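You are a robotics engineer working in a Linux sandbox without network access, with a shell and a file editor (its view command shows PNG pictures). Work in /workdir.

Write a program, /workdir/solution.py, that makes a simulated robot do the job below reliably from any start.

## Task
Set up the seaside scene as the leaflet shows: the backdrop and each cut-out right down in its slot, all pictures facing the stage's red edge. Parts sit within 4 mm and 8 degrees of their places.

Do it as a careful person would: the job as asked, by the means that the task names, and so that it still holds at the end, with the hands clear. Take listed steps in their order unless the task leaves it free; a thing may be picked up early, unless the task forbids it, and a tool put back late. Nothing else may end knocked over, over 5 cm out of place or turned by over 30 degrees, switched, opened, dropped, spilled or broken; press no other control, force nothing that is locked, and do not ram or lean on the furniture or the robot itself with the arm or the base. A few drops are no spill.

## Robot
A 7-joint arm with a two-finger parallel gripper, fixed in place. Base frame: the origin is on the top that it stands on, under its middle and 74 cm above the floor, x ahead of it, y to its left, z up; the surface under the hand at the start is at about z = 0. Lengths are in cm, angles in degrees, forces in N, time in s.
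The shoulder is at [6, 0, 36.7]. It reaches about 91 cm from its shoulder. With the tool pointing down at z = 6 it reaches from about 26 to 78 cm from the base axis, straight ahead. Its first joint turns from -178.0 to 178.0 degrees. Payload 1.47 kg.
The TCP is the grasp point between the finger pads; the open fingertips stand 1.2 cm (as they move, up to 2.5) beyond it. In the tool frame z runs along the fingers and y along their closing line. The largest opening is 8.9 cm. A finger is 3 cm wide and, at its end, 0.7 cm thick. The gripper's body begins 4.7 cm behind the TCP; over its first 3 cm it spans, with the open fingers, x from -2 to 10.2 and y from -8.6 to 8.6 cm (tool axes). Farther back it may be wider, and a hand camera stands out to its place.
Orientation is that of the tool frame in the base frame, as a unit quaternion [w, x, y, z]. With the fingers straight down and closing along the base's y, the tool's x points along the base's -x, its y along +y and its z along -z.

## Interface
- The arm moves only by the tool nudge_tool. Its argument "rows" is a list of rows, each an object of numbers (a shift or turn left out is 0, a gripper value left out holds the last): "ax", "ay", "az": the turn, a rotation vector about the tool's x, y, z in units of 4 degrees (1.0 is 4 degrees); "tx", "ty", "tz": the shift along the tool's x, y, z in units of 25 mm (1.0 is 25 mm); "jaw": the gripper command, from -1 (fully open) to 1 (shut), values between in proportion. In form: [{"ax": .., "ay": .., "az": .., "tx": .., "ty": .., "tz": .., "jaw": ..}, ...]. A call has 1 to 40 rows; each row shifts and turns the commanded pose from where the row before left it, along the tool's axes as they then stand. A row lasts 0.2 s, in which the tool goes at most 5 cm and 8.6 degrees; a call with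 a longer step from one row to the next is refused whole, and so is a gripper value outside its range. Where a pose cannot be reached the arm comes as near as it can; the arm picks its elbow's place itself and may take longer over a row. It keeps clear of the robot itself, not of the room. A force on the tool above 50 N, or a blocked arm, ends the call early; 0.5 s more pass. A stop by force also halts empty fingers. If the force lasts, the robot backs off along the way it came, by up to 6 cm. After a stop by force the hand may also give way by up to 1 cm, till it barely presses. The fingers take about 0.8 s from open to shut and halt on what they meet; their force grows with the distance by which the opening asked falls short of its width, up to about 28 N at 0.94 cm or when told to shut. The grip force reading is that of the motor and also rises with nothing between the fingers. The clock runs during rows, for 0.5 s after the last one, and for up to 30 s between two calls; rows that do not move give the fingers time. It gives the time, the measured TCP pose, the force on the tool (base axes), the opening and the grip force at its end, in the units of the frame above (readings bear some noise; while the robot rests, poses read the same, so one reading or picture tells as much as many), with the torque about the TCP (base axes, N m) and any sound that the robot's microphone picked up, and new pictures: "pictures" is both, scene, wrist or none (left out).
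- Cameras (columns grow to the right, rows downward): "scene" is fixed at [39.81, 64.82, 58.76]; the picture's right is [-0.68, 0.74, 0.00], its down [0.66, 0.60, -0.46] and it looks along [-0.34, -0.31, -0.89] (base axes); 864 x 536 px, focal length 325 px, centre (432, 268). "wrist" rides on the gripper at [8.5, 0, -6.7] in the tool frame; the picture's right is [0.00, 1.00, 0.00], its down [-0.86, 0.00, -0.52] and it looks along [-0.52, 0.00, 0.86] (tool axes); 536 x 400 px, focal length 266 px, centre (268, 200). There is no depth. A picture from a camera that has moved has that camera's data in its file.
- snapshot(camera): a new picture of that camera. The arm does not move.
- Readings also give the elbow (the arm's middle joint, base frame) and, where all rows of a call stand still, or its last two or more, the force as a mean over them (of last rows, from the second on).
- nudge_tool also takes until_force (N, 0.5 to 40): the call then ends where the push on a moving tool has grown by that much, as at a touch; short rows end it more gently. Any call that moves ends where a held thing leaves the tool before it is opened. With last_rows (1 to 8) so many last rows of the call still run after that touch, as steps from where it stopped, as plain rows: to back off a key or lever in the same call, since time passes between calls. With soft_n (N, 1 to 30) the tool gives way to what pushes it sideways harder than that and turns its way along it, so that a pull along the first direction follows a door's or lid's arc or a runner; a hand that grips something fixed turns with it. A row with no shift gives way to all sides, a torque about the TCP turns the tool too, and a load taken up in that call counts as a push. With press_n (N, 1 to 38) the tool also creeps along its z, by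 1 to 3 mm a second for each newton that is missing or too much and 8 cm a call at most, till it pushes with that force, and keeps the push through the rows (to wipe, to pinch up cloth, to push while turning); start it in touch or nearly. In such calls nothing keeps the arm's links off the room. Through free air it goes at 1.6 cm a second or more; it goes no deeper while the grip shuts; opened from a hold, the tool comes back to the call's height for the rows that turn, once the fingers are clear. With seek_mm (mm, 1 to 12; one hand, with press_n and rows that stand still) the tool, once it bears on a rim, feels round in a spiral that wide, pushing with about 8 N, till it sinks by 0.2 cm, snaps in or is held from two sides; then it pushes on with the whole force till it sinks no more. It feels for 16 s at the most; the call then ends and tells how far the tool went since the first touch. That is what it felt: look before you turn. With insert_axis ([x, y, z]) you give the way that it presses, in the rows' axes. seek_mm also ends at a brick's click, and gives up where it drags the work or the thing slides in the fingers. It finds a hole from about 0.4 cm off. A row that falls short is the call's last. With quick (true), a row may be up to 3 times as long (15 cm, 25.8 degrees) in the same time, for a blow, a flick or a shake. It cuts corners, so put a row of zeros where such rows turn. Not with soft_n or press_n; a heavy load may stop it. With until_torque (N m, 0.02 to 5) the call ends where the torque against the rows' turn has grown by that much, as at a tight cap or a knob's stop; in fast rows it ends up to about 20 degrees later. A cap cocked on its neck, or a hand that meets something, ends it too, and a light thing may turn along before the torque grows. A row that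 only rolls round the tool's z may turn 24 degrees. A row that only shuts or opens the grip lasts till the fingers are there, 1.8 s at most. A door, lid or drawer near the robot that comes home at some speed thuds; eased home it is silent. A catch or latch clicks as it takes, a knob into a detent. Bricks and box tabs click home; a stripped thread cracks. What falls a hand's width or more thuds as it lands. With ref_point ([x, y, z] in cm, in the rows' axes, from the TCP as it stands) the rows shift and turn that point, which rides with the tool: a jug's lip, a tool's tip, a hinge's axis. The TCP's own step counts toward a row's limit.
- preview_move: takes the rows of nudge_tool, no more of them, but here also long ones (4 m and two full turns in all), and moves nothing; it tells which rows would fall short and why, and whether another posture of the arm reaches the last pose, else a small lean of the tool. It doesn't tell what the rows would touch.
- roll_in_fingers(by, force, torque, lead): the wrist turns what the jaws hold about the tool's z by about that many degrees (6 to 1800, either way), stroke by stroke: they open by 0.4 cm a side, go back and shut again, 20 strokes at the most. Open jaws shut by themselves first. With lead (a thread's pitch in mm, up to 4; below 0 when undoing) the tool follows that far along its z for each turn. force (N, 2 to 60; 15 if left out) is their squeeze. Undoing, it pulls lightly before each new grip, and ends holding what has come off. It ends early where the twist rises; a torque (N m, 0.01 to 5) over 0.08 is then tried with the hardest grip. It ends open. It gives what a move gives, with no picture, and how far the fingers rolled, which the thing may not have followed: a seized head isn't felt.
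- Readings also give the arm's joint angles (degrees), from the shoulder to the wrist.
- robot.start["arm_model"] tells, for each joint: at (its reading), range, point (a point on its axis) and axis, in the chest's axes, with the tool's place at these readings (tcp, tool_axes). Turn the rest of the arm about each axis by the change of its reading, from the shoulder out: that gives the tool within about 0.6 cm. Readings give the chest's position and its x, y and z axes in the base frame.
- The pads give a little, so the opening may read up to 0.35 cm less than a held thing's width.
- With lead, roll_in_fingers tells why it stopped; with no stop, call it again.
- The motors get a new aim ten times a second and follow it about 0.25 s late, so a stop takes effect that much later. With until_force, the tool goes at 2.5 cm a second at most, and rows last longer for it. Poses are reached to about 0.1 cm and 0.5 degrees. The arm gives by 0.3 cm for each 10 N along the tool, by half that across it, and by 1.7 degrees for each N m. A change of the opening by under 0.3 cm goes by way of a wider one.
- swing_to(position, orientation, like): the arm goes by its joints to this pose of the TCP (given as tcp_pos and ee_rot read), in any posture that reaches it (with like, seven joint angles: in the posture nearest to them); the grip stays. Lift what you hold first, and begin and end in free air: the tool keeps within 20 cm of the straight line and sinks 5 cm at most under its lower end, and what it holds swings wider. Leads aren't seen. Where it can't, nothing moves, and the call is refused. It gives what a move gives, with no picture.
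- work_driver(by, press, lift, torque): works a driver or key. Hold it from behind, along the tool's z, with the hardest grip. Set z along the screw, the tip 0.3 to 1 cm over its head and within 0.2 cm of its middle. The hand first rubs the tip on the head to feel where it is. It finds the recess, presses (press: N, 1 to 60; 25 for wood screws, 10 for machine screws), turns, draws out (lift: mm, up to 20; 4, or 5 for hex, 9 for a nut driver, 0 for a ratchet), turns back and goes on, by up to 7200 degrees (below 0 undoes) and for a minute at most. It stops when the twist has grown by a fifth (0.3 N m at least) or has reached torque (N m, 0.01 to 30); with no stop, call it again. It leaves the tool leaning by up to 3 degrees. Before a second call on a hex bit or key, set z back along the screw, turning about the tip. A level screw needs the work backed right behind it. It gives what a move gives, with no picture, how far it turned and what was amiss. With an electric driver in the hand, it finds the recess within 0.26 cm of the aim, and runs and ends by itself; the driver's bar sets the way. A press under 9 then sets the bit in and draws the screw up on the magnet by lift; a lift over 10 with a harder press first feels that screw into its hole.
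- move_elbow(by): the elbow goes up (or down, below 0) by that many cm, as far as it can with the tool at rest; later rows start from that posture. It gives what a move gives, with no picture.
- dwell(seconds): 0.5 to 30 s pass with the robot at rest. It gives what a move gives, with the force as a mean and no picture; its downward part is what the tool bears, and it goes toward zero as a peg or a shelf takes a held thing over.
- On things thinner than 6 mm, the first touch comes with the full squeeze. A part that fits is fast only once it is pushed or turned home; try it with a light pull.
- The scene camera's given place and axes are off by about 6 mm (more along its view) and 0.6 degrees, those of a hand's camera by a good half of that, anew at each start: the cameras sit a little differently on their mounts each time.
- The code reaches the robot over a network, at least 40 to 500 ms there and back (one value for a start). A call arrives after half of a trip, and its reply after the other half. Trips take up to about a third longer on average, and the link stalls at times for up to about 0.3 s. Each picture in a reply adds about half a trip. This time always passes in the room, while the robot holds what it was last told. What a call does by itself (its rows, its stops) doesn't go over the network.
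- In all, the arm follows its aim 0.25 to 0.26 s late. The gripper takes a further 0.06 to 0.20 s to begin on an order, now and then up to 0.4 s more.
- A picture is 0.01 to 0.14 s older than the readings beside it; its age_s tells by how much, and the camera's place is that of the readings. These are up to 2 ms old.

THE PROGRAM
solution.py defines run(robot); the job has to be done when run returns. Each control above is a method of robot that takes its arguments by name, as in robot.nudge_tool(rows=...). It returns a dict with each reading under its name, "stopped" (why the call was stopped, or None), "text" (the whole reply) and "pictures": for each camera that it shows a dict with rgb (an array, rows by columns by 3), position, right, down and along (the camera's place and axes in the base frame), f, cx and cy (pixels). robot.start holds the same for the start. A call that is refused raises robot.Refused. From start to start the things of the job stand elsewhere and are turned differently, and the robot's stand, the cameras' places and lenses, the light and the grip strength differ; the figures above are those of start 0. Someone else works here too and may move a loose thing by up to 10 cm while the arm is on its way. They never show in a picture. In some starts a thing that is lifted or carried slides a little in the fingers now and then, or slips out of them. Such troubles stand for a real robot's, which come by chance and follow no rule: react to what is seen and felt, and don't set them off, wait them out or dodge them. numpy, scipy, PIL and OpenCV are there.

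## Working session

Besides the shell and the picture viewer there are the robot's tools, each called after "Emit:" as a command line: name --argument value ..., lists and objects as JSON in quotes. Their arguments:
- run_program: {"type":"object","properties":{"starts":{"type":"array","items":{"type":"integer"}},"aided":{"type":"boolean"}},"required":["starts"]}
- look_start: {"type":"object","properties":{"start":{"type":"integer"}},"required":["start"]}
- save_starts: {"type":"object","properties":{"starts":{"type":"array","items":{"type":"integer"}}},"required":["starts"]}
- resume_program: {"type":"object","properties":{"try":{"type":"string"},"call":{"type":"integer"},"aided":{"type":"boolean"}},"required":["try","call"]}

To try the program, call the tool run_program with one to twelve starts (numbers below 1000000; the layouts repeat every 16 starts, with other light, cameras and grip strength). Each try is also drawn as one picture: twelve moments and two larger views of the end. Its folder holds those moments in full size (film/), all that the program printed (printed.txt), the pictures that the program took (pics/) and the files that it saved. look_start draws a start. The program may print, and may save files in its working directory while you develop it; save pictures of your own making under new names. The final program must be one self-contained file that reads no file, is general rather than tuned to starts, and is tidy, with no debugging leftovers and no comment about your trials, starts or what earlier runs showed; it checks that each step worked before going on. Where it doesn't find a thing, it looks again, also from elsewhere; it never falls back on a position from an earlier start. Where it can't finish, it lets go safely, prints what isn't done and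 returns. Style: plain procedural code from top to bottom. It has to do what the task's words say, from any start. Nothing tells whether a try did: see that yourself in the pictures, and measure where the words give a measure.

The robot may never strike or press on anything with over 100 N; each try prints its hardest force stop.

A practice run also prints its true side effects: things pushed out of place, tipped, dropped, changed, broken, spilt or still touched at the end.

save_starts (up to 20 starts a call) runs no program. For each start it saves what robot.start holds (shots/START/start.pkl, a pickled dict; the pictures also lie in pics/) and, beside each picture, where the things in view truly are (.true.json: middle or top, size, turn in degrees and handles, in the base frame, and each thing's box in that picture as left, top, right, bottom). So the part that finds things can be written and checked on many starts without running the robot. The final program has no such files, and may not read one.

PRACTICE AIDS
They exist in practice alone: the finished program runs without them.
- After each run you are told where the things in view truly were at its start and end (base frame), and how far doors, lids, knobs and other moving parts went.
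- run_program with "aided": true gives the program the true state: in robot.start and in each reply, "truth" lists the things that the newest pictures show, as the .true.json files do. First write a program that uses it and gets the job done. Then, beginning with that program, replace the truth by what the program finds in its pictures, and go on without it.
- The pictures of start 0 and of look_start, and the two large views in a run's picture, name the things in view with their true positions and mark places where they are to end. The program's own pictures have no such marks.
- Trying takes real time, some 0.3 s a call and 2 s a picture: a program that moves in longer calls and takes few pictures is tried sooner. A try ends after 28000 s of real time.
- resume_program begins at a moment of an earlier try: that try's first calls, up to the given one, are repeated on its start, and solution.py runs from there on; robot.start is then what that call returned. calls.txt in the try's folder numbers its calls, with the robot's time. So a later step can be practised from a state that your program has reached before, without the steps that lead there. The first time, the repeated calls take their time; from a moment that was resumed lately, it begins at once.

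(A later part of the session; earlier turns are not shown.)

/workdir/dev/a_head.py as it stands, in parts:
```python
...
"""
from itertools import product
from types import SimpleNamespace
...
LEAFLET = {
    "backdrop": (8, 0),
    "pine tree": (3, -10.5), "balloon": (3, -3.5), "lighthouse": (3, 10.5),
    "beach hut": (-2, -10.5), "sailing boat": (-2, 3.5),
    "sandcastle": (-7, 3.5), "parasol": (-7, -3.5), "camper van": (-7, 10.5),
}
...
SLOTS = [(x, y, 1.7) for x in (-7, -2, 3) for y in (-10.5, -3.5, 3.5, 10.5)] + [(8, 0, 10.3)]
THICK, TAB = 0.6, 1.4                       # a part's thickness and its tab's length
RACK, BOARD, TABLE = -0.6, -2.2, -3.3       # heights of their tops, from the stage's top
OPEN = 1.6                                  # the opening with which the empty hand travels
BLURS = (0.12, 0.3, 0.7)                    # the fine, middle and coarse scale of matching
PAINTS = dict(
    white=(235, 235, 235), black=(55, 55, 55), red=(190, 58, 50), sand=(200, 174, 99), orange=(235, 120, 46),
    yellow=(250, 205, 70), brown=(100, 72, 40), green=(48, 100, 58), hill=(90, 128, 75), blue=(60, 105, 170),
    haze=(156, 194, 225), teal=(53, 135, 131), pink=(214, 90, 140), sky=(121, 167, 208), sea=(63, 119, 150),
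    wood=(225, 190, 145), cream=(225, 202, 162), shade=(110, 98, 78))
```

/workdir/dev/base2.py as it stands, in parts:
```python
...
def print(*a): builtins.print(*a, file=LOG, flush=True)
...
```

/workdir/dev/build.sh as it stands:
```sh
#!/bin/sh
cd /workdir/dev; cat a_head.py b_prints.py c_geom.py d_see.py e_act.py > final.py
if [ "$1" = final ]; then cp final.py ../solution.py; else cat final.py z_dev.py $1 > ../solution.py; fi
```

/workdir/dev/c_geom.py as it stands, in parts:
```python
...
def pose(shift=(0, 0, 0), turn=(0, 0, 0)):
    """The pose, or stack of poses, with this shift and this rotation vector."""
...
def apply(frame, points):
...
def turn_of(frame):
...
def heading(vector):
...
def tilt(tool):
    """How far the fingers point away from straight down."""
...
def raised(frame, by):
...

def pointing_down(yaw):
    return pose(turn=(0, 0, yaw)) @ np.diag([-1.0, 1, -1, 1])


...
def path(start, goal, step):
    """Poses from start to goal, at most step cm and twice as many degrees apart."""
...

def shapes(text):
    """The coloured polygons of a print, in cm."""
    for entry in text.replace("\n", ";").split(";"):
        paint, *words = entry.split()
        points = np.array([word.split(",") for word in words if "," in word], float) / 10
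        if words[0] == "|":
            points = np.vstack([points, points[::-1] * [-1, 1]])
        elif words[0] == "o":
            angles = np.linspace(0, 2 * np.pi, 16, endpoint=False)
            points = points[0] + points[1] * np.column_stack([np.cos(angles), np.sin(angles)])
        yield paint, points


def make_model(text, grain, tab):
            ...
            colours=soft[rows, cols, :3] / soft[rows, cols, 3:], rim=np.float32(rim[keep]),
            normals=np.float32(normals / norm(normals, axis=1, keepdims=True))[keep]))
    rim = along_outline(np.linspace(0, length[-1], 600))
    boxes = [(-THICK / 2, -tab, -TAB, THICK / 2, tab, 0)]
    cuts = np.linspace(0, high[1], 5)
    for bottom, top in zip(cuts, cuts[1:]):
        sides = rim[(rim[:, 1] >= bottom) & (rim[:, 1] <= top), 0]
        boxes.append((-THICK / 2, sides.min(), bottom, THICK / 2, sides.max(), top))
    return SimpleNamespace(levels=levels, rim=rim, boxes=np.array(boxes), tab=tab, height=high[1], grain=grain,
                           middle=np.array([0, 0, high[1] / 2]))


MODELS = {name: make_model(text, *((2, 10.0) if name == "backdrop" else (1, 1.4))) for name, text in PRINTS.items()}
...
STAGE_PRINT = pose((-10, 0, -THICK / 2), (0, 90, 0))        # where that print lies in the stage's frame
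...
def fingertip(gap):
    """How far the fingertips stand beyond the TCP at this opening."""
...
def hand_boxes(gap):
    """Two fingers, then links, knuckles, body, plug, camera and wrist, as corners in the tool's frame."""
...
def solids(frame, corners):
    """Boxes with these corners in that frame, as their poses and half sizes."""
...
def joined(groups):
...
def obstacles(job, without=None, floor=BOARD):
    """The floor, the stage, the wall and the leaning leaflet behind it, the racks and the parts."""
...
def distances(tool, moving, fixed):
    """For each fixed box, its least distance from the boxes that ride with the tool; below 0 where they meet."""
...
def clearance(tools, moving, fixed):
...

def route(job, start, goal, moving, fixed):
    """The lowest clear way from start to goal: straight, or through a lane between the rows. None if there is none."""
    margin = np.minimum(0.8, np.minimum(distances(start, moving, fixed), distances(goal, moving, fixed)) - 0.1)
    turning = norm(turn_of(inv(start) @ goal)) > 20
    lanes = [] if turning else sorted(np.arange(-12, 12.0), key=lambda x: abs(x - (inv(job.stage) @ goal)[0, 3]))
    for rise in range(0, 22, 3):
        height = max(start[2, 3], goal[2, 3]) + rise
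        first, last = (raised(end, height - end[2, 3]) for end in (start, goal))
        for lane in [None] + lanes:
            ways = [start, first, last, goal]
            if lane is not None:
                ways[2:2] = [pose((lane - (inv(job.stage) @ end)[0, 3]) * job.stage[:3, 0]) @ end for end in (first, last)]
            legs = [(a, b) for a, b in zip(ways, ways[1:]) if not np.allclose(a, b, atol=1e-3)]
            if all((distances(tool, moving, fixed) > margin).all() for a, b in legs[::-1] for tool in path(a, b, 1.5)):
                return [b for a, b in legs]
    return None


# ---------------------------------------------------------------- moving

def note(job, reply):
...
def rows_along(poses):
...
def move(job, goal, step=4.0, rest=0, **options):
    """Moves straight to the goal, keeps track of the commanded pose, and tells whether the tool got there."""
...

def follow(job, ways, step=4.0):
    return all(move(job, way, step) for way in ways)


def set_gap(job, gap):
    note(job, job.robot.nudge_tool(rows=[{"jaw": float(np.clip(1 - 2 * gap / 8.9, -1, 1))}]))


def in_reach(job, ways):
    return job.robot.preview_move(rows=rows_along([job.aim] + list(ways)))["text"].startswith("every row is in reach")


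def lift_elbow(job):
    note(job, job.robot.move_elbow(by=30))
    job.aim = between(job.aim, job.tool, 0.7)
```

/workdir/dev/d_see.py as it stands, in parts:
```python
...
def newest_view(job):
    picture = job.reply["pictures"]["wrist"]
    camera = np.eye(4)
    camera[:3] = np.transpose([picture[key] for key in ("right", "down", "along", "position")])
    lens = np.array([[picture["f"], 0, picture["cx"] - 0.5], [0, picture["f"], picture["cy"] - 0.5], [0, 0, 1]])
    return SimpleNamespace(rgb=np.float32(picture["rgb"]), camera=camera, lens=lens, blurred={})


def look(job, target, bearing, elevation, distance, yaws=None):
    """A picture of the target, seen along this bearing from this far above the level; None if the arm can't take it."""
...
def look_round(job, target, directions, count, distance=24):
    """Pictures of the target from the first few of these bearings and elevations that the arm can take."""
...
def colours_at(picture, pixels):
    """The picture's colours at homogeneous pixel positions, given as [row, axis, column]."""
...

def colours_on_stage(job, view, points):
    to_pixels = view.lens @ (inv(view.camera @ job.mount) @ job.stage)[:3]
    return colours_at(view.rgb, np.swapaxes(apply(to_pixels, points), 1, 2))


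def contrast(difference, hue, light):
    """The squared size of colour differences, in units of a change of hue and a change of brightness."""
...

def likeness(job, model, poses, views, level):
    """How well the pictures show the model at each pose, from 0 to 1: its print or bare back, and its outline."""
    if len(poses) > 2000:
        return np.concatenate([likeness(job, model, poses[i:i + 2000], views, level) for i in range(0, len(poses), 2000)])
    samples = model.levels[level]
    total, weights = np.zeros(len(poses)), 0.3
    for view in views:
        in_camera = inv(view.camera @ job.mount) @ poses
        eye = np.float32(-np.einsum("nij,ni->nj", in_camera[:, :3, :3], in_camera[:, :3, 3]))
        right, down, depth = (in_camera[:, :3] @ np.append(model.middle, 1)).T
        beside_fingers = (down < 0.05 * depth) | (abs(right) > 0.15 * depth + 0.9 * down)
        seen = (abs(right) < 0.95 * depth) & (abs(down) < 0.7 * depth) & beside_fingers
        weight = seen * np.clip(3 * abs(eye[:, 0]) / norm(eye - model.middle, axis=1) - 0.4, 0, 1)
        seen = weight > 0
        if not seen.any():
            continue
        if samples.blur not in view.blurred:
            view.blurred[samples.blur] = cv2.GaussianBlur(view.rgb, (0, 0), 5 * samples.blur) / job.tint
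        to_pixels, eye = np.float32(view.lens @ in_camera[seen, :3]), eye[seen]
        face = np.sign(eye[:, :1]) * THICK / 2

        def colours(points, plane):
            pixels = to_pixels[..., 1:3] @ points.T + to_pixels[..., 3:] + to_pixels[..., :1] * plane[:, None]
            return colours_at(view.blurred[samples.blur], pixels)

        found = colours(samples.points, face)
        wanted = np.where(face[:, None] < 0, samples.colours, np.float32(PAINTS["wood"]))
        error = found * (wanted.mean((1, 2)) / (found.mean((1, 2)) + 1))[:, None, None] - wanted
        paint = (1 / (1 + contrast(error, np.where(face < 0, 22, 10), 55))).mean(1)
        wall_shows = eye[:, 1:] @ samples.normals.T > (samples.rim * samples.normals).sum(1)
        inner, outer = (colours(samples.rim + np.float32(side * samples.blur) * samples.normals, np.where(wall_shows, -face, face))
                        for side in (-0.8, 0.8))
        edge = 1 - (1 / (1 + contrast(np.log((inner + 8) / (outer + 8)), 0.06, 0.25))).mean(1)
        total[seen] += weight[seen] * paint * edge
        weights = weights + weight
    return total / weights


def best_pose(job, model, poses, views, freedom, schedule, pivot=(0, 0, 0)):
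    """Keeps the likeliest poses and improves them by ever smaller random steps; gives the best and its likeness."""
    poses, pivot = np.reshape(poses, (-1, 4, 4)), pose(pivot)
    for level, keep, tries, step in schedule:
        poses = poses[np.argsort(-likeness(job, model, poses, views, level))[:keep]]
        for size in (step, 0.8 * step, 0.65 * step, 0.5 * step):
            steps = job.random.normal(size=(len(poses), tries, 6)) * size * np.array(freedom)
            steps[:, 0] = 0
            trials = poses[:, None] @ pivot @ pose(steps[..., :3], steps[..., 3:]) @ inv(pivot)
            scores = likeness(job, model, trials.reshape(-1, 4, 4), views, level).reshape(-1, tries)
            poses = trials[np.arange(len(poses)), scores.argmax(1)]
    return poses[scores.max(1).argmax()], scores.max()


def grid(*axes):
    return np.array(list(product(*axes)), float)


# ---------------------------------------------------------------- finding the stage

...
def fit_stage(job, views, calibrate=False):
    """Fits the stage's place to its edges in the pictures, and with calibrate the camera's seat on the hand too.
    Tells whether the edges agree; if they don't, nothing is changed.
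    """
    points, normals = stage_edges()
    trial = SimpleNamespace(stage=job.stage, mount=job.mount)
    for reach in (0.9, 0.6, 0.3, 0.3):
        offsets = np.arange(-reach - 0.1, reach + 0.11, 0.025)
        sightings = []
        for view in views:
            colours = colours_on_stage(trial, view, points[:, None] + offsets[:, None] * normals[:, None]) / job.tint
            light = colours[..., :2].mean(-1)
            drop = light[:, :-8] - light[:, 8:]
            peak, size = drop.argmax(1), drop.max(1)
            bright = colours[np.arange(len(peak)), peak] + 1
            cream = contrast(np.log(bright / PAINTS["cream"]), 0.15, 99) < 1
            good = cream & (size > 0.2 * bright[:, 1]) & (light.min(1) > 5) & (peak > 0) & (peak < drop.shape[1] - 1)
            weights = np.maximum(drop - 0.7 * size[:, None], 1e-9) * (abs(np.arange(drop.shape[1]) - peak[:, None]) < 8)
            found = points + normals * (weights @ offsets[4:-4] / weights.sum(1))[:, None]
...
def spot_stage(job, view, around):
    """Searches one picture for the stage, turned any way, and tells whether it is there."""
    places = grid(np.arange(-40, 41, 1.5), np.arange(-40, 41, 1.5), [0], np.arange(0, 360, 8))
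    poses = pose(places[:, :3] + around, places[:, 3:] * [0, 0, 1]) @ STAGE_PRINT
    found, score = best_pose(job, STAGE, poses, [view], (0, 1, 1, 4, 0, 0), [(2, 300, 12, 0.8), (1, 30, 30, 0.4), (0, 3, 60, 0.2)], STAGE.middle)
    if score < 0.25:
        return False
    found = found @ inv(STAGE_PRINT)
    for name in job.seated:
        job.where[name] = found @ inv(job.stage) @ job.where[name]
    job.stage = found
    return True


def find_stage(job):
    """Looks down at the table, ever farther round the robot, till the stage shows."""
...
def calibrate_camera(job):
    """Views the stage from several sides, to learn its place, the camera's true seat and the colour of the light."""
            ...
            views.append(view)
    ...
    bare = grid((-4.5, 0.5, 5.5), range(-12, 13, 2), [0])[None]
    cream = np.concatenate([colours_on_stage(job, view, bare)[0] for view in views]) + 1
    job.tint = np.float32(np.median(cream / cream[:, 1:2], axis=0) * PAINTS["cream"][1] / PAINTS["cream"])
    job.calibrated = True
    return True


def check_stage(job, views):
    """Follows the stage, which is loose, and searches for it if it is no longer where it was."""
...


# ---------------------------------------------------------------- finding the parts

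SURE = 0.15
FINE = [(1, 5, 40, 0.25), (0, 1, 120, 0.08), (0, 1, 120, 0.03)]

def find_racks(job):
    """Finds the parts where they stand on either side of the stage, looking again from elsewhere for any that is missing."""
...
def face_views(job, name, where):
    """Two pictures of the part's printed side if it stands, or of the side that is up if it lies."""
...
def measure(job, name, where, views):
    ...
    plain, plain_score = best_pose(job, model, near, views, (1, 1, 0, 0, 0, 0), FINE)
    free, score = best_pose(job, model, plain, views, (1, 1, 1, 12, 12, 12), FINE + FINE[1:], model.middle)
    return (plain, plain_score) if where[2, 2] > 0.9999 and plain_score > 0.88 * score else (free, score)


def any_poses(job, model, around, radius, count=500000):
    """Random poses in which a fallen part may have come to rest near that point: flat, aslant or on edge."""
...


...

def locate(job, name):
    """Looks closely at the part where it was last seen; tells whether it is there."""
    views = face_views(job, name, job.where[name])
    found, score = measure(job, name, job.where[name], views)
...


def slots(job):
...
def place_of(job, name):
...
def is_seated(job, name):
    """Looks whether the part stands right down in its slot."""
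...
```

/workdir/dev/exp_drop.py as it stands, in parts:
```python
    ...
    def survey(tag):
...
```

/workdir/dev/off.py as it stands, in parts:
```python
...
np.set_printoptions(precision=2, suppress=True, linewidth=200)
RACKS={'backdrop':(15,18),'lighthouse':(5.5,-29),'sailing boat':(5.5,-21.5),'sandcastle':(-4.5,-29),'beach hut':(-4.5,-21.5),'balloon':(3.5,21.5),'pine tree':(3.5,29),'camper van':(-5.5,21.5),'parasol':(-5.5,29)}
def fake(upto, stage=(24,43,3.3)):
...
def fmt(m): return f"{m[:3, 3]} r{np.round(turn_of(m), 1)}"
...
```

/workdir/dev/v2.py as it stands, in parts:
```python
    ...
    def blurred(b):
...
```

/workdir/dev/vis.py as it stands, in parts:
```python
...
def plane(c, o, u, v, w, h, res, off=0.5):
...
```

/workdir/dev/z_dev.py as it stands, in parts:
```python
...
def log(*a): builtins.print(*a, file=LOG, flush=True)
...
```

```bash
cd /workdir/dev; mkdir -p old; cp a_head.py b_prints.py c_geom.py d_see.py e_act.py z_dev.py old/; python3 - <<'E'
s=open('c_geom.py').read()
s=s.replace('''def pointing_down(yaw):''','''def turned(frame, about, turn):
    """The frame turned about a point of its own."""
    return frame @ pose(about, turn) @ pose(-np.array(about, float))


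def pointing_down(yaw):''')
s=s.replace('''    return SimpleNamespace(levels=levels, rim=rim, boxes''','''    foot = grid(np.linspace(-tab, tab, 21), np.linspace(-TAB, 0, 8))
    return SimpleNamespace(levels=levels, rim=np.vstack([rim, foot]), boxes''')
s=s.replace('''def shapes(text):''','''def grid(*axes):
    return np.array(list(product(*axes)), float)


def shapes(text):''')
old=s[s.index('def route('):s.index('# ---------------------------------------------------------------- moving')]
new='''def wrist_turn(tool):
    """About how far the last joint stands from the middle of its range."""
    return (heading(tool[:3, 0]) - heading(tool[:2, 3] - SHOULDER) + 180) % 360 - 180


def route(job, start, goal, moving, fixed):
    """The lowest clear way from start to goal: straight, or through a lane between the rows. None if there is none."""
    margin = np.minimum(0.8, np.minimum(distances(start, moving, fixed), distances(goal, moving, fixed)) - 0.1)
    turning = norm(turn_of(inv(start) @ goal)) > 20
    lanes = [] if turning else sorted(np.arange(-12, 12.0), key=lambda x: abs(x - (inv(job.stage) @ goal)[0, 3]))
    for rise in range(0, 22, 3):
        height = max(start[2, 3], goal[2, 3]) + rise
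        first, last = (raised(end, height - end[2, 3]) for end in (start, goal))
        for lane in [None] + lanes:
            ways = [start, first, last, goal]
            if lane is not None:
                ways[2:2] = [pose((lane - (inv(job.stage) @ end)[0, 3]) * job.stage[:3, 0]) @ end for end in (first, last)]
            elif abs(wrist_turn(start) - wrist_turn(goal)) > 130:
                middle = (first[:3, 3] + last[:3, 3]) / 2
                ways.insert(2, pose(middle) @ pointing_down(heading(SHOULDER - middle[:2]) + (wrist_turn(start) + wrist_turn(goal)) / 2))
            legs = [(a, b) for a, b in zip(ways, ways[1:]) if not np.allclose(a, b, atol=1e-3)]
            if all((distances(tool, moving, fixed) > margin).all() for a, b in legs[::-1] for tool in path(a, b, 1.5)):
                return [b for a, b in legs]
    return None


'''
s=s.replace(old,new)
old=s[s.index('def follow('):s.index('def set_gap')]
new='''def follow(job, ways, step=4.0):
    """Goes through these poses; gives up at a stop, but not where the arm falls a little short."""
    return all(move(job, way, step) or not job.reply["stopped"] and norm((job.tool - way)[:3, 3]) < 2 for way in ways)


'''
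s=s.replace(old,new)
old=s[s.index('def in_reach('):s.index('def lift_elbow')]
new='''def in_reach(job, ways):
    poses = [job.aim]
    for way in ways:
        poses += list(path(poses[-1], way, 30 if len(poses) > 20 else 12)[1:])
    try:
        return job.robot.preview_move(rows=rows_along(poses))["text"].startswith("every row is in reach")
    except job.robot.Refused:
        return False


'''
s=s.replace(old,new)
open('c_geom.py','w').write(s)

s=open('a_head.py').read()
s=s.replace("OPEN = 1.6 ","SHOULDER = np.array([6.0, 0])                # where the arm's first joint stands\nOPEN = 1.6 ")
s=s.replace("from itertools import product","from functools import cache\nfrom itertools import product")
open('a_head.py','w').write(s)

s=open('d_see.py').read()
s=s.replace("lens=lens, blurred={})","lens=lens, blurred={}, changed=None)")
s=s.replace('''def grid(*axes):
    return np.array(list(product(*axes)), float)


''','')
old=s[s.index('def likeness('):s.index('def best_pose')]
new='''def likeness(job, model, poses, views, level):
    """How well the pictures show the model at each pose, from 0 to 1: its print or bare back, and its outline."""
    if len(poses) > 2000:
        return np.concatenate([likeness(job, model, poses[i:i + 2000], views, level) for i in range(0, len(poses), 2000)])
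    samples = model.levels[level]
    total, weights, fresh = np.zeros(len(poses)), 0.3, np.ones(len(poses))
    for view in views:
        in_camera = inv(view.camera @ job.mount) @ poses
        eye = np.float32(-np.einsum("nij,ni->nj", in_camera[:, :3, :3], in_camera[:, :3, 3]))
        right, down, depth = (in_camera[:, :3] @ np.append(model.middle, 1)).T
        beside_fingers = (down < 0.05 * depth) | (abs(right) > 0.15 * depth + 0.9 * down)
        seen = (abs(right) < 0.95 * depth) & (abs(down) < 0.7 * depth) & beside_fingers
        weight = seen * np.clip(3 * abs(eye[:, 0]) / norm(eye - model.middle, axis=1) - 0.4, 0, 1)
        if view.changed is None:
            seen = weight > 0
        if not seen.any():
            continue
        to_pixels, eye = np.float32(view.lens @ in_camera[seen, :3]), eye[seen]
        face = np.sign(eye[:, :1]) * THICK / 2

        def sampled(picture, points, plane):
            return colours_at(picture, to_pixels[..., 1:3] @ points.T + to_pixels[..., 3:] + to_pixels[..., :1] * plane[:, None])

        if view.changed is not None:
            fresh[seen] = 0.15 + 0.85 * sampled(view.changed, samples.points, face).mean(1)
            continue
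        if samples.blur not in view.blurred:
            view.blurred[samples.blur] = cv2.GaussianBlur(view.rgb, (0, 0), 5 * samples.blur) / job.tint
        picture = view.blurred[samples.blur]
        found = sampled(picture, samples.points, face)
        wanted = np.where(face[:, None] < 0, samples.colours, np.float32(PAINTS["wood"]))
        found *= (wanted.mean((1, 2)) / (found.mean((1, 2)) + 1))[:, None, None]
        paint = (1 / (1 + contrast(found - wanted, np.where(face < 0, 22, 10), 55))).mean(1)
        found, wanted = (colours - colours.mean(1, keepdims=True) for colours in (found, wanted))
        apart, *spreads = (contrast(colours, 22, 55).mean(1) for colours in (found - wanted, found, wanted))
        pattern = np.where(face[:, 0] < 0, np.maximum(1 - apart / (sum(spreads) + 1e-3), 0), 0.7 / (1 + 3 * apart))
        wall_shows = eye[:, 1:] @ samples.normals.T > (samples.rim * samples.normals).sum(1)
        inner, outer = (sampled(picture, samples.rim + np.float32(side * samples.blur) * samples.normals, np.where(wall_shows, -face, face))
                        for side in (-0.8, 0.8))
        edge = 1 - (1 / (1 + contrast(np.log((inner + 8) / (outer + 8)), 0.06, 0.25))).mean(1)
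        doubt = 0.15 * (1 + level)
        total[seen] += weight[seen] * np.sqrt(paint) * edge * (doubt + (1 - doubt) * pattern)
        weights = weights + weight
    return fresh * total / weights


'''
s=s.replace(old,new)
s=s.replace("SURE = 0.15","SURE = 0.19")
s=s.replace("if score < 0.25:\n        return False\n    found = found @ inv(STAGE_PRINT)","if score < 0.2:\n        return False\n    found = found @ inv(STAGE_PRINT)")
s=s.replace('''def colours_on_stage(job, view, points):
    to_pixels = view.lens @ (inv(view.camera @ job.mount) @ job.stage)[:3]
    return colours_at(view.rgb, np.swapaxes(apply(to_pixels, points), 1, 2))''','''def pixels_of(job, view, frame, points):
    """Where rows of points, given in that frame, lie in the picture."""
    return np.swapaxes(apply(view.lens @ (inv(view.camera @ job.mount) @ frame)[:3], points), 1, 2)''')
s=s.replace("colours_on_stage(trial, view, points[:, None] + offsets[:, None] * normals[:, None]) / job.tint","colours_at(view.rgb, pixels_of(trial, view, trial.stage, points[:, None] + offsets[:, None] * normals[:, None])) / job.tint")
s=s.replace("colours_on_stage(job, view, bare)[0]","colours_at(view.rgb, pixels_of(job, view, job.stage, bare))[0]")
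old=s[s.index('def any_poses('):s.index('def locate(')]
new='''def survey(job):
    """A picture of the whole work from above, always from the same place."""
    lift_elbow(job)
    front = heading(job.site[:3, 0])
    view = look(job, apply(job.site, (1, 0, 0)), front, 88, 44, [front])
    check_stage(job, [view] if view else [])
    return view


def mark_changes(job, name, before, after):
    """Marks what differs between two surveys; where the part stood before, that tells little."""
    turn = after.lens @ (inv(after.camera) @ before.camera)[:3, :3] @ inv(before.lens)
    old = cv2.warpPerspective(before.rgb, turn, before.rgb.shape[1::-1], borderMode=cv2.BORDER_REPLICATE)
    old, new = (np.log(cv2.GaussianBlur(rgb, (0, 0), 1.2) + 15) for rgb in (old, after.rgb))
    new -= np.median(new - old, axis=(0, 1))
    shifted = [np.roll(old, shift, (0, 1)) for shift in product((-1, 0, 1), repeat=2)]
    after.changed = np.float32(np.clip(np.min([contrast(new - other, 0.025, 0.2) for other in shifted], axis=0) - 0.4, 0, 1))
    if name in job.racks:
        corners = [(x, *point) for x in (-0.6, 0.6) for point in MODELS[name].rim[::10]]
        across, down, depth = pixels_of(job, after, job.racks[name], [corners])[0]
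        cv2.fillConvexPoly(after.changed, cv2.convexHull(np.int32(np.column_stack([across, down]) / depth[:, None])), 0.4)


def likely_spots(job, model, after, around):
    """Where to search: first where the survey shows changes of the part's size, then ever farther afield."""
    spots = []
    if after is not None:
        places = grid(np.arange(-30, 31), np.arange(-50, 51), [-1]).reshape(61, 101, 3)
        changed = cv2.GaussianBlur(colours_at(after.changed, pixels_of(job, after, job.stage, places)), (0, 0), 1.5 * model.grain ** 2)
        places = apply(job.stage, places)
        changed = changed / (30 + norm(places[..., :2] - around[:2], axis=2))
        for _ in range(3):
            spots.append((places[np.unravel_index(changed.argmax(), changed.shape)], 4 * model.grain))
            changed[norm(places - spots[-1][0], axis=2) < 5 * model.grain] = 0
    steps = [(0, 0), (-4, 16), (-4, -16), (-16, 0), (12, 0), (-4, 32), (-4, -32), (-18, 18), (-18, -18)]
    return spots + [(np.append(around[:2], job.stage[2, 3]) + job.stage[:3, :3] @ (*step, 0), 10) for step in steps]


def any_poses(job, model, around, radius, count=200000):
    """Random poses in which a fallen part may have come to rest near that point: flat, aslant or on edge."""
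    random = job.random
    slant = random.normal(size=(count, 3)) * [1, 1, 0] * random.choice([0, 15, 55], (count, 1))
    poses = pose(turn=slant) @ pose(turn=random.uniform(0, 360, (count, 1)) * [0, 0, 1])
    poses = poses @ pose(turn=random.choice([-90, 90], (count, 1)) * [0, 1, 0])
    lowest = (poses[:, 2, 1:3] @ cv2.convexHull(np.float32(model.rim))[:, 0].T).min(1) - abs(poses[:, 2, 0]) * THICK / 2
    poses[:, :2, 3] = around[:2] + random.uniform(-radius, radius, (count, 2)) - poses[:, :2, :3] @ model.middle
    poses[:, 2, 3] = job.stage[2, 3] + random.choice([0, 0, RACK, -TAB, BOARD, BOARD, TABLE], count) - lowest
    return np.concatenate([poses, [slot @ pose(turn=(0, 0, turn)) for slot in slots(job) for turn in (0, 180)]])


def search(job, name, around, before):
    """Searches for a part that is not where it was, in any pose; tells whether it was found."""
    model, front = MODELS[name], heading(job.stage[:3, 0])
    after = before and survey(job)
    if after:
        mark_changes(job, name, before, after)
    for target, radius in likely_spots(job, model, after, around):
        directions = [(front + turn, elevation) for turn, elevation in [(0, 52), (-90, 72), (90, 68), (-45, 55), (45, 55), (180, 80)]]
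        views = look_round(job, target, directions, 3, 22 + radius)
        if views:
            schedule = [(2, 2000, 10, 0.5), (1, 300, 20, 0.3), (1, 30, 60, 0.15), (0, 6, 150, 0.08), (0, 1, 200, 0.04)]
            found, score = best_pose(job, model, any_poses(job, model, target, radius), views + [after] * bool(after), FREE, schedule, model.middle)
            if score > 0.8 * SURE:
                job.where[name] = found
                if locate(job, name, views):
                    return True
    job.where.pop(name, None)
    return False


'''
s=s.replace(old,new)
s=s.replace('''def locate(job, name):
    """Looks closely at the part where it was last seen; tells whether it is there."""
    views = face_views(job, name, job.where[name])''','''def locate(job, name, views=()):
    """Looks closely at the part where it was last seen; tells whether it is there."""
    views = face_views(job, name, job.where[name]) + list(views)''')
s=s.replace("(1, 1, 1, 12, 12, 12)","FREE").replace("FINE = [","FREE = (1, 1, 1, 12, 12, 12)\nFINE = [")
s=s.replace("    job.calibrated = True\n","    job.calibrated, job.site = True, job.stage\n")
open('d_see.py','w').write(s)
E
cat > e_act.py <<'E'
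# ---------------------------------------------------------------- planning a grip

@cache
def face_grips(name):
    """Grips with a pad on either face: a cost, the tool's pose in the part's frame, the patch held, and the kind."""
    model, grips = MODELS[name], []
    points = np.pad(model.levels[0].points, ((0, 0), (1, 0)))
    area = np.prod(model.boxes[1:, 4:] - model.boxes[1:, 1:3], axis=1).sum()
    reach = model.rim[:, 0].max()
    spots = grid(reach * np.array([0, -0.4, 0.4, -0.8, 0.8]), np.arange(model.height + 1.0, 0.9, -0.25))
    for (y, z), roll, yaw in product(spots, (0, 12, -12, 24, -24, 35, -35, 45, -45, 60, -60), (-90, 90)):
        grip = pose((0, y, z), (roll, 0, 0)) @ pointing_down(yaw) @ pose((0, 0, -0.6))
        across, _, ahead = apply(inv(grip), points).T
        held = (abs(across) < 1.5) & (ahead < 2.4)
        if held.any() and ahead[held].min() < 1.0 and ahead[abs(across) < 3].min() > -1.7:
            overlap = min(2.4 - ahead[held].min(), 3.6)
            cost = 25 * (3.6 - overlap) + 20 * abs(y) / reach + 60 * max(0, 0.4 - held.mean() * area / 5) + 1.4 * abs(roll)
            grips.append((cost, grip, points[held], (roll, yaw)))
    return grips


def pinches(name, where):
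    """Ways to take the part by its faces, the best first. The pads may meet it askew and tip it up about its foot."""
    upwards = np.sign(where[2, 0])
    leans = [0, 4, -4] if where[2, 2] > 0.999 else upwards * np.array([0, 10, 18, 25, 31, 37])
    options = []
    for (cost, grip, patch, kind), lean in product(face_grips(name), leans):
        low, high = patch[:, 2].min(), patch[:, 2].max()
        take = turned(where, (0, 0, (low + high) / 2), (0, lean, 0)) @ grip
        if tilt(take) < 68:
            gap = THICK + 1 + max(0, (high - low) * np.sin(np.radians(abs(lean))) - 0.3)
            tipping = [turned(turned(where, (0, 0, -TAB), (0, lean * share, 0)), (0, 0, (low + high) / 2), (0, lean * (1 - share), 0)) @ grip
                       for share in (0.33, 0.67, 1)] if lean else []
            cost += 0.7 * tilt(take) + 1.5 * abs(lean) + 35 * bool(lean) + 0.2 * abs(wrist_turn(take))
            options.append(SimpleNamespace(cost=cost, take=take, tipping=tipping, held=inv(grip), width=THICK, gap=gap, kind=(*kind, lean)))
    return sorted(options, key=lambda way: way.cost)


def spans(name, where):
    """Ways to take a part that lies, with the fingertips on two opposite edges, the best first."""
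    model, options = MODELS[name], []
    for angle in range(0, 360, 15):
        facing = pose(turn=(0, 90 * np.sign(where[2, 0]), 0)) @ pointing_down(angle)
        along, across, _ = apply(inv(facing), np.pad(model.rim, ((0, 0), (1, 0)))).T
        for spot in np.arange(along.min() + 1, along.max() - 1, 0.3):
            touched, swept = abs(along - spot) < 1.2, abs(along - spot) < 1.75
            low, high = across[touched].min(), across[touched].max()
            one, other = along[touched & (across < low + 0.12)], along[touched & (across > high - 0.12)]
            shared = min(one.max(), other.max()) - max(one.min(), other.min())
            if np.ptp(across[swept]) < high - low + 0.15 and high - low < 7.3 and shared > -0.1 * (high - low):
                grip = facing @ pose((spot, (low + high) / 2, THICK / 2 - 0.12 - fingertip(high - low)))
                take = where @ grip
                cost = -15 * min(shared, 1.5) + 4 * abs(spot - along.mean()) + 0.1 * abs(wrist_turn(take))
                options.append(SimpleNamespace(cost=cost, take=take, tipping=[], held=inv(grip), width=high - low, gap=high - low + 1.2, kind=angle))
    return sorted(options, key=lambda way: way.cost)


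def plan(job, name, where, options, goals):
    """The first of these ways of taking the part by which it can be brought to one of the goals; None if there is none."""
    model = MODELS[name]
    lowest = apply(inv(job.stage) @ where, np.pad(model.rim, ((0, 0), (1, 0))))[:, 2].min()
    fixed, itself = obstacles(job, name, TABLE if lowest < BOARD - 0.3 else BOARD), solids(where, model.boxes)
    failed = []
    for way in options:
        hand = solids(np.eye(4), hand_boxes(way.gap))
        room = 0.3 if way.width == THICK else -0.15
        way.approach = way.take @ pose((0, 0, -5.5 if way.width == THICK else -3))
        if failed.count(way.kind) > 1 or len(failed) > 100 or clearance(way.take, hand, fixed) < room \
                or clearance([*path(way.approach, way.take, 2), *way.tipping], hand, fixed) < room \
                or clearance(way.take, (hand[0][2:], hand[1][2:]), itself) < 0.2:
            continue
        endings = []
        for goal in goals:
            depths = [0] if way.width > THICK else [TAB] if model.tab > 2 else [TAB, 1.1, 0.85, 0.65]
            puts = [(goal, depth, raised(goal, max(depths) - depth) @ inv(way.held)) for depth in depths]
            ending_hand = solids(np.eye(4), hand_boxes(way.width + 1))
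            endings += [ending for ending in puts if clearance(ending[2], ending_hand, fixed) > min(room, 0.25)][:1]
            if len(endings) == 3:
                break
        if not endings:
            continue
        last = (way.tipping or [way.take])[-1]
        lowest = apply(last @ way.held, np.pad(model.rim, ((0, 0), (1, 0))))[:, 2].min()
        way.lifted = raised(last, max(3, job.stage[2, 3] + 2.5 - lowest))
        way.coming = route(job, job.aim, way.approach, hand, joined([fixed, itself]))
        taking = [way.take, last, way.lifted]
        if way.coming is not None and in_reach(job, way.coming + taking):
            for way.goal, way.depth, put in endings:
                load = joined([solids(np.eye(4), hand_boxes(way.width)), solids(way.held, model.boxes)])
                way.carrying = route(job, way.lifted, raised(put, way.depth + 2.5), load, fixed)
                if way.carrying is not None and in_reach(job, way.coming + taking + way.carrying + [put, put @ pose((0, 0, -5))]):
                    return way
        failed.append(way.kind)
    return None


def spare_slots(job, name):
    """Free slots in which the part can stand for a while, either way round, the nearest first."""
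    itself, others = solids(np.eye(4), MODELS[name].boxes[1:]), obstacles(job, name)
    free = [slot for slot, half in zip(slots(job), [half for *_, half in SLOTS] + [MODELS[other].tab for other in job.racks])
            if half >= MODELS[name].tab and clearance(raised(slot, 0.5), itself, others) > 0.2 and norm((slot - job.where[name])[:2, 3]) > 1]
    free.sort(key=lambda slot: norm((slot - job.where[name])[:3, 3]))
    return [slot @ pose(turn=(0, 0, turn)) for slot in free for turn in (0, 180)]


def ledges(job, name):
    """Poses in which the part lies on the stage with its top end over the rim, and from which it can be taken upright."""
    model, where = MODELS[name], job.where[name]
    itself, others = solids(np.eye(4), model.boxes), obstacles(job, name)
    overhang = min(0.45 * model.height + 0.1, 3.2)
    side = np.sign(where[2, 0])
    rims = [(-10, y, 0) for y in (0, 4, -4, 8, -8, 11, -11)] + [(x, 15 * end, -90 * end) for end in (1, -1) for x in (-6, -2, 2)]
    poses = [job.stage @ pose((x, y, THICK / 2), (0, 0, turn + 90 - 90 * side)) @ pose(turn=(0, -90 * side, 0)) @ pose((0, 0, overhang - model.height))
             for x, y, turn in (rims if model.tab < 2 else rims[:1])]
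    for ledge in sorted(poses, key=lambda ledge: norm(turn_of(inv(where) @ ledge)) + 3 * norm((ledge - where)[:2, 3])):
        if clearance(raised(ledge, 0.6), itself, others) > 0.5 and plan(job, name, ledge, pinches(name, ledge)[:400], [place_of(job, name)] + spare_slots(job, name)):
            yield ledge


# ---------------------------------------------------------------- taking and putting

def holds(job, way):
    return abs(job.gap - way.width) < (0.25 if way.width == THICK else 0.7)


def take(job, way):
    """Grips the part and draws it up; tells whether it is in the fingers."""
    if not follow(job, way.coming):
        return False
    set_gap(job, way.gap)
    move(job, way.approach)
    arrived = move(job, way.take @ pose((0, 0, -0.8)), 0.5, until_force=4)
    job.aim = job.tool
    if not (arrived and move(job, way.take, 0.4, until_force=4)):
        if norm((job.tool - way.take)[:3, 3]) > 0.5:
            return False
        move(job, job.tool @ pose((0, 0, fingertip(way.gap) - fingertip(way.width) - 0.05)))
    held = inv(job.tool) @ way.take @ way.held
    way.held[[0, 2], 3] = held[[0, 2], 3]
    way.held[:3, :3] = (pose(turn=turn_of(held @ inv(way.held)) * [0, 1, 0]) @ way.held)[:3, :3]
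    set_gap(job, 0)
    for tool in way.tipping:
        move(job, tool, 0.5)
    return holds(job, way) and move(job, raised(job.aim, 2), 0.5, until_force=15) and follow(job, [way.lifted], 2) and holds(job, way)


def lower(job, way, part, step=0.3):
    """Lowers the held part to that pose, or till it touches something; gives the pose that it has then."""
    move(job, part @ inv(way.held), step, until_force=5)
    return job.tool @ way.held


def feel_tab(job, model, way, slot):
    """Touches the bare top beside the slot with each corner of the tab, to learn how the part has slid in the fingers."""
    corner, heights = model.tab - 0.2, []
    swing = 12 if model.tab < 2 else 7
    dip = corner * np.sin(np.radians(swing))
    for side in (-1, 1):
        part = slot @ pose((-1.2 if slot[2, 3] > job.stage[2, 3] - 0.1 else -0.75, 0, 2.5 + 2 * dip), (-side * swing, 0, 0)) @ pose((0, 0, TAB))
        if not (move(job, part @ inv(way.held), 2) and holds(job, way)):
            return
        touched = lower(job, way, raised(part, -3.5 - dip))
        heights.append(apply(inv(slot) @ touched, (0, side * corner, -TAB))[2])
        move(job, raised(job.tool, 1.5), 1)
    angle = np.clip(np.degrees((heights[0] - heights[1]) / (2 * corner)), -12, 12)
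    if holds(job, way):
        way.held = turned(way.held @ pose((0, 0, -np.mean(heights))), apply(inv(way.held), (0, 0, 1)), (angle, 0, 0))


def wiggle(job):
    """Bears down lightly and circles, so that a tab that rests on the bevel of the mouth slides in."""
    angles = np.linspace(0, 4 * np.pi, 17)
    offsets = np.column_stack([0.13 * np.cos(angles), 0.2 * np.sin(angles), np.linspace(-0.1, -0.28, len(angles))])
    poses = [job.tool, *(pose(offsets) @ job.tool), raised(job.tool, -0.28)]
    note(job, job.robot.nudge_tool(rows=rows_along(poses)))
    job.aim = poses[-1]


def push_in(job, way, slot):
    """One try to bring the tab down into the slot; gives how deep it went."""
    def depth():
        return TAB - (inv(slot) @ job.tool @ way.held)[2, 3]

    move(job, raised(slot, TAB + 2.2) @ inv(way.held), 2)
    lower(job, way, raised(slot, TAB + 0.35), 0.5)
    if not job.reply["stopped"]:
        for _ in range(3):
            job.aim = job.tool
            if norm((inv(slot) @ job.tool @ way.held)[:2, 3]) > 0.06:
                move(job, raised(slot, TAB + 0.35) @ inv(way.held))
        job.aim = job.tool
        lower(job, way, raised(slot, TAB - way.depth), 0.4)
    if -0.15 < depth() < min(way.depth - 0.15, 1.0) and holds(job, way):
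        wiggle(job)
        lower(job, way, raised(job.aim @ way.held, min(0, depth() - way.depth)))
    return depth()


def insert(job, name, way, upright):
    """Brings the tab into the slot, trying beside it if it bears on the rim; tells whether it went in."""
    model, on_stage = MODELS[name], way.goal[2, 3] > job.stage[2, 3] - 0.1
    spot, slot = inv(job.stage) @ way.goal, way.goal
    beside = [(0, 0), (0, 0), (0, 0.35), (0, -0.35), (0.3, 0), (-0.3, 0), (0, 0), (0, 0.7), (0, -0.7), (0.3, 0.4), (-0.3, -0.4),
              (0.3, -0.4), (-0.3, 0.4), (0, 0), (0.6, 0), (-0.6, 0), (0, 1.05), (0, -1.05)]
    if not upright:
        feel_tab(job, model, way, slot)
    for attempt, offset in enumerate(beside):
        if on_stage and holds(job, way):
            move(job, raised(slot, TAB + 2.5) @ inv(way.held), 2, rest=1, pictures="wrist")
            follow_stage(job, newest_view(job))
            slot = job.stage @ spot
        if not holds(job, way):
            return False
        depth = push_in(job, way, slot @ pose((*offset, 0)))
        if not holds(job, way):
            return False
        if depth > min(way.depth - 0.15, 1.0):
            job.where[name] = slot
            return True
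        move(job, raised(job.tool, max(depth, 0) + 2), 1)
        if attempt % 6 == 0 or abs(depth - 0.1) > 0.3:
            feel_tab(job, model, way, slot)
    return False


def let_go(job, width):
    """Eases the fingers so that the part settles between them, opens them and draws the hand back."""
    set_gap(job, width + 0.35)
    note(job, job.robot.dwell(seconds=0.5))
    set_gap(job, width + 1)
    move(job, job.aim @ pose((0, 0, -5)), 1.5, until_force=10)
    move(job, raised(job.aim, 3), 2)
    set_gap(job, OPEN)


def carry_out(job, name, way):
    """Takes the part and puts it where the plan says; gives the point where it left the fingers."""
    upright = job.where[name][2, 2] > 0.99
    taken = take(job, way)
    if taken and follow(job, way.carrying, 2.5) and way.width == THICK:
        done = insert(job, name, way, upright)
    else:
        done = False
    if not done and holds(job, way):
        job.where[name] = lower(job, way, raised(job.aim @ way.held, -12))
    point = apply(job.tool @ way.held, MODELS[name].middle)
    let_go(job, max(way.width, job.gap) if taken else way.gap - 1)
    return point


def drag(job, name, goal):
    """Presses on the lying part with the fingertips and slides it to the goal; tells whether there was a way to."""
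    model, where = MODELS[name], job.where[name]
    gap, fixed = 6.0 if model.tab > 2 else OPEN, obstacles(job, name)
    hand = solids(np.eye(4), hand_boxes(gap))
    start, end = apply(where, model.middle), apply(goal, model.middle)
    turn = (heading(goal[:3, 1]) - heading(where[:3, 1]) + 180) % 360 - 180
    corner = start + job.stage[:3, 1] * (job.stage[:3, 1] @ (end - start))
    for yaw in sorted(range(-180, 180, 30), key=lambda yaw: abs(wrist_turn(pose(start) @ pointing_down(yaw + turn / 2)))):
        ways = [pose(point + (0, 0, THICK / 2 + fingertip(gap))) @ pointing_down(yaw + extra) for point, extra in [(start, 0), (corner, turn), (end, turn)]]
        coming = route(job, job.aim, raised(ways[0], 4), hand, joined([fixed, solids(where, model.boxes)]))
        sliding = [tool for a, b in zip(ways, ways[1:]) for tool in path(a, raised(b, a[2, 3] - b[2, 3]), 1.5)[1:]]
        if coming is not None and clearance(sliding, hand, fixed) > 0.1 and in_reach(job, coming + ways) and follow(job, coming):
            set_gap(job, gap)
            move(job, raised(ways[0], -2), 0.3, until_force=3)
            for a, b in zip(ways, ways[1:]):
                move(job, raised(b, job.aim[2, 3] - b[2, 3]), 0.6, press_n=4)
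                job.aim = job.tool
            move(job, raised(job.tool, 6), 2)
            set_gap(job, OPEN)
            job.where[name] = goal
            return True
    return False


def bring(job, name):
    """Takes the part a step towards its slot: into it, into a spare slot, or, if it lies flat, onto the stage's rim.

    Gives the point where it was left, or None if there is no way to move it.
    """
    lift_elbow(job)
    where = job.where[name]
    options = pinches(name, where)
    way = plan(job, name, where, options, [place_of(job, name)]) or plan(job, name, where, options, spare_slots(job, name))
    if way is None and where[2, 2] < 0.9:
        goals = list(islice(ledges(job, name), 3))
        way = plan(job, name, where, spans(name, where), goals)
        if way is None:
            return next((apply(goal, MODELS[name].middle) for goal in goals if drag(job, name, goal)), None)
    return way and carry_out(job, name, way)


def set_up(job, name):
    """Finds the part, brings it to its slot and checks it there, again and again if it slips; tells whether it is seated."""
    before, around = survey(job), job.stage[:3, 3]
    for _ in range(10):
        if not (name in job.where and locate(job, name) or search(job, name, around, before)):
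            return False
        around = bring(job, name)
        if around is None:
            return False
        if norm((job.where[name] - place_of(job, name))[:3, 3]) < 0.5 and is_seated(job, name):
            job.seated.add(name)
            return True
    return False


def run(robot):
    job = SimpleNamespace(robot=robot, random=np.random.default_rng(0), mount=np.eye(4), tint=np.ones(3, np.float32),
                          calibrated=False, stage=pose((99, 0, 3.3)), where={}, racks={}, seated=set())
    note(job, robot.start)
    job.aim = job.tool
    job.camera = inv(job.tool) @ newest_view(job).camera
    move(job, raised(job.tool, max(0, 36 - job.tool[2, 3])))
    set_gap(job, OPEN)
    if not find_stage(job):
        print("Not done: the stage was not found, so nothing was set up.")
        return
    find_racks(job)
    for name in LEAFLET:
        if not set_up(job, name):
            break
    move(job, raised(job.aim, 6))
    missing = [name for name in LEAFLET if name not in job.seated]
    print("Not done: " + ", ".join(missing) if missing else "The scene is set up.")
E
python3 - <<'E'
s=open('a_head.py').read()
s=s.replace("from itertools import product","from itertools import islice, product")
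open('a_head.py','w').write(s)
s=open('d_see.py').read()
old=s[s.index('def check_stage('):s.index('# ---------------------------------------------------------------- finding the parts')]
new='''def follow_stage(job, view):
    """Follows the stage, which is loose, in one picture; tells whether it shows there."""
    return fit_stage(job, [view]) or spot_stage(job, view, job.stage[:3, 3]) and fit_stage(job, [view])


def check_stage(job, views):
    """Follows the stage in these pictures, or else in new ones."""
    if views and fit_stage(job, views):
        return True
    for bearing, elevation in [(0, 75), (-60, 65), (60, 65)]:
        view = look(job, job.stage[:3, 3], heading(job.stage[:3, 0]) + bearing, elevation, 34)
        if view and follow_stage(job, view):
            return True
    return False


'''
s=s.replace(old,new)
open('d_see.py','w').write(s)
E
./build.sh; sed -i 's/blurred={})/blurred={}, changed=None)/' off.py
cat > /tmp/p.py <<'E'
from off import *
F.in_reach=lambda job,ways: True
def show(w): return None if w is None else f"grip {inv(w.held)[:3,3]} kind {w.kind} w {w.width:.1f} gap {w.gap:.1f} tilt {tilt(w.take):.0f} take {w.take[:3,3]} goal {fmt(w.goal)} d {w.depth} n {len(w.carrying)}"
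for name in LEAFLET:
    job=fake(name); t=time.time(); w=plan(job,name,job.where[name],pinches(name,job.where[name]),[place_of(job,name)]); print(name,f'{time.time()-t:.1f}s',show(w))
    for side in (1,-1):
        job.where[name]=job.stage@pose((-13,-22,BOARD+0.3))@pose(turn=(0,0,40))@pose(turn=(0,-90*side,0)) if name!='backdrop' else job.stage@pose((8,3,.3))@pose(turn=(0,0,90-90*side))@pose(turn=(0,-90*side,0))
        t=time.time(); L=list(islice(ledges(job,name),2)); 
        print('   side',side,f'{time.time()-t:.1f}s',[ (inv(job.stage)@l)[:2,3] for l in L], show(plan(job,name,L[0],pinches(name,L[0]),[place_of(job,name)]))[:70] if L else None, len(spans(name,job.where[name])))
E
./py /tmp/p.py
```

```text
backdrop 1.4s grip [ 0.   0.  11.6] kind (0, -90, 0) w 0.6 gap 1.6 tilt 0 take [39.  61.  14.3] goal [32.  43.   3.3] r[0. 0. 0.] d 1.4 n 1
   side 1 1.0s [] None 0
   side -1 1.0s [] None 0
pine tree 2.1s grip [0. 0. 9.] kind (0, -90, 0) w 0.6 gap 1.6 tilt 0 take [27.5 72.  11.7] goal [27.  32.5  3.3] r[0. 0. 0.] d 0.65 n 3
   side 1 18.8s [] None 96
   side -1 18.5s [] None 96
balloon 1.8s grip [0.   0.   9.05] kind (0, -90, 0) w 0.6 gap 1.6 tilt 0 take [27.5  64.5  11.75] goal [27.  39.5  3.3] r[0. 0. 0.] d 0.65 n 1
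   side 1 15.7s [] None 170
   side -1 15.5s [] None 170
lighthouse 2.1s grip [0.   0.   9.05] kind (0, -90, 0) w 0.6 gap 1.6 tilt 0 take [29.5  14.   11.75] goal [27.  53.5  3.3] r[0. 0. 0.] d 0.65 n 3
   side 1 17.9s [] None 65
   side -1 17.4s [] None 64
beach hut 1.6s grip [0.   0.   4.85] kind (0, -90, 0) w 0.6 gap 1.6 tilt 0 take [19.5  21.5   7.55] goal [22.  32.5  3.3] r[0. 0. 0.] d 0.65 n 1
   side 1 15.9s [] None 140
   side -1 15.8s [] None 140
sailing boat 1.8s grip [0.  0.  5.7] kind (0, -90, 0) w 0.6 gap 1.6 tilt 0 take [29.5 21.5  8.4] goal [22.  46.5  3.3] r[0. 0. 0.] d 1.4 n 3
   side 1 12.7s [] None 113
   side -1 16.6s [] None 113
sandcastle 1.5s grip [0.  0.  3.1] kind (0, -90, 0) w 0.6 gap 1.6 tilt 0 take [19.5 14.   5.8] goal [17.  46.5  3.3] r[0. 0. 0.] d 0.65 n 1
   side 1 17.1s [] None 167
   side -1 17.0s [] None 167
parasol 1.8s grip [0.  0.  4.1] kind (0, -90, 0) w 0.6 gap 1.6 tilt 0 take [18.5 72.   6.8] goal [17.  39.5  3.3] r[0. 0. 0.] d 1.4 n 3
   side 1 18.7s [] None 211
   side -1 14.4s [] None 211
camper van 2.3s grip [0. 0. 3.] kind (0, -90, 0) w 0.6 gap 1.6 tilt 0 take [18.5 64.5  5.7] goal [17.  53.5  3.3] r[0. 0. 0.] d 1.4 n 1
   side 1 12.9s [] None 240
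   side -1 12.1s [] None 240
```

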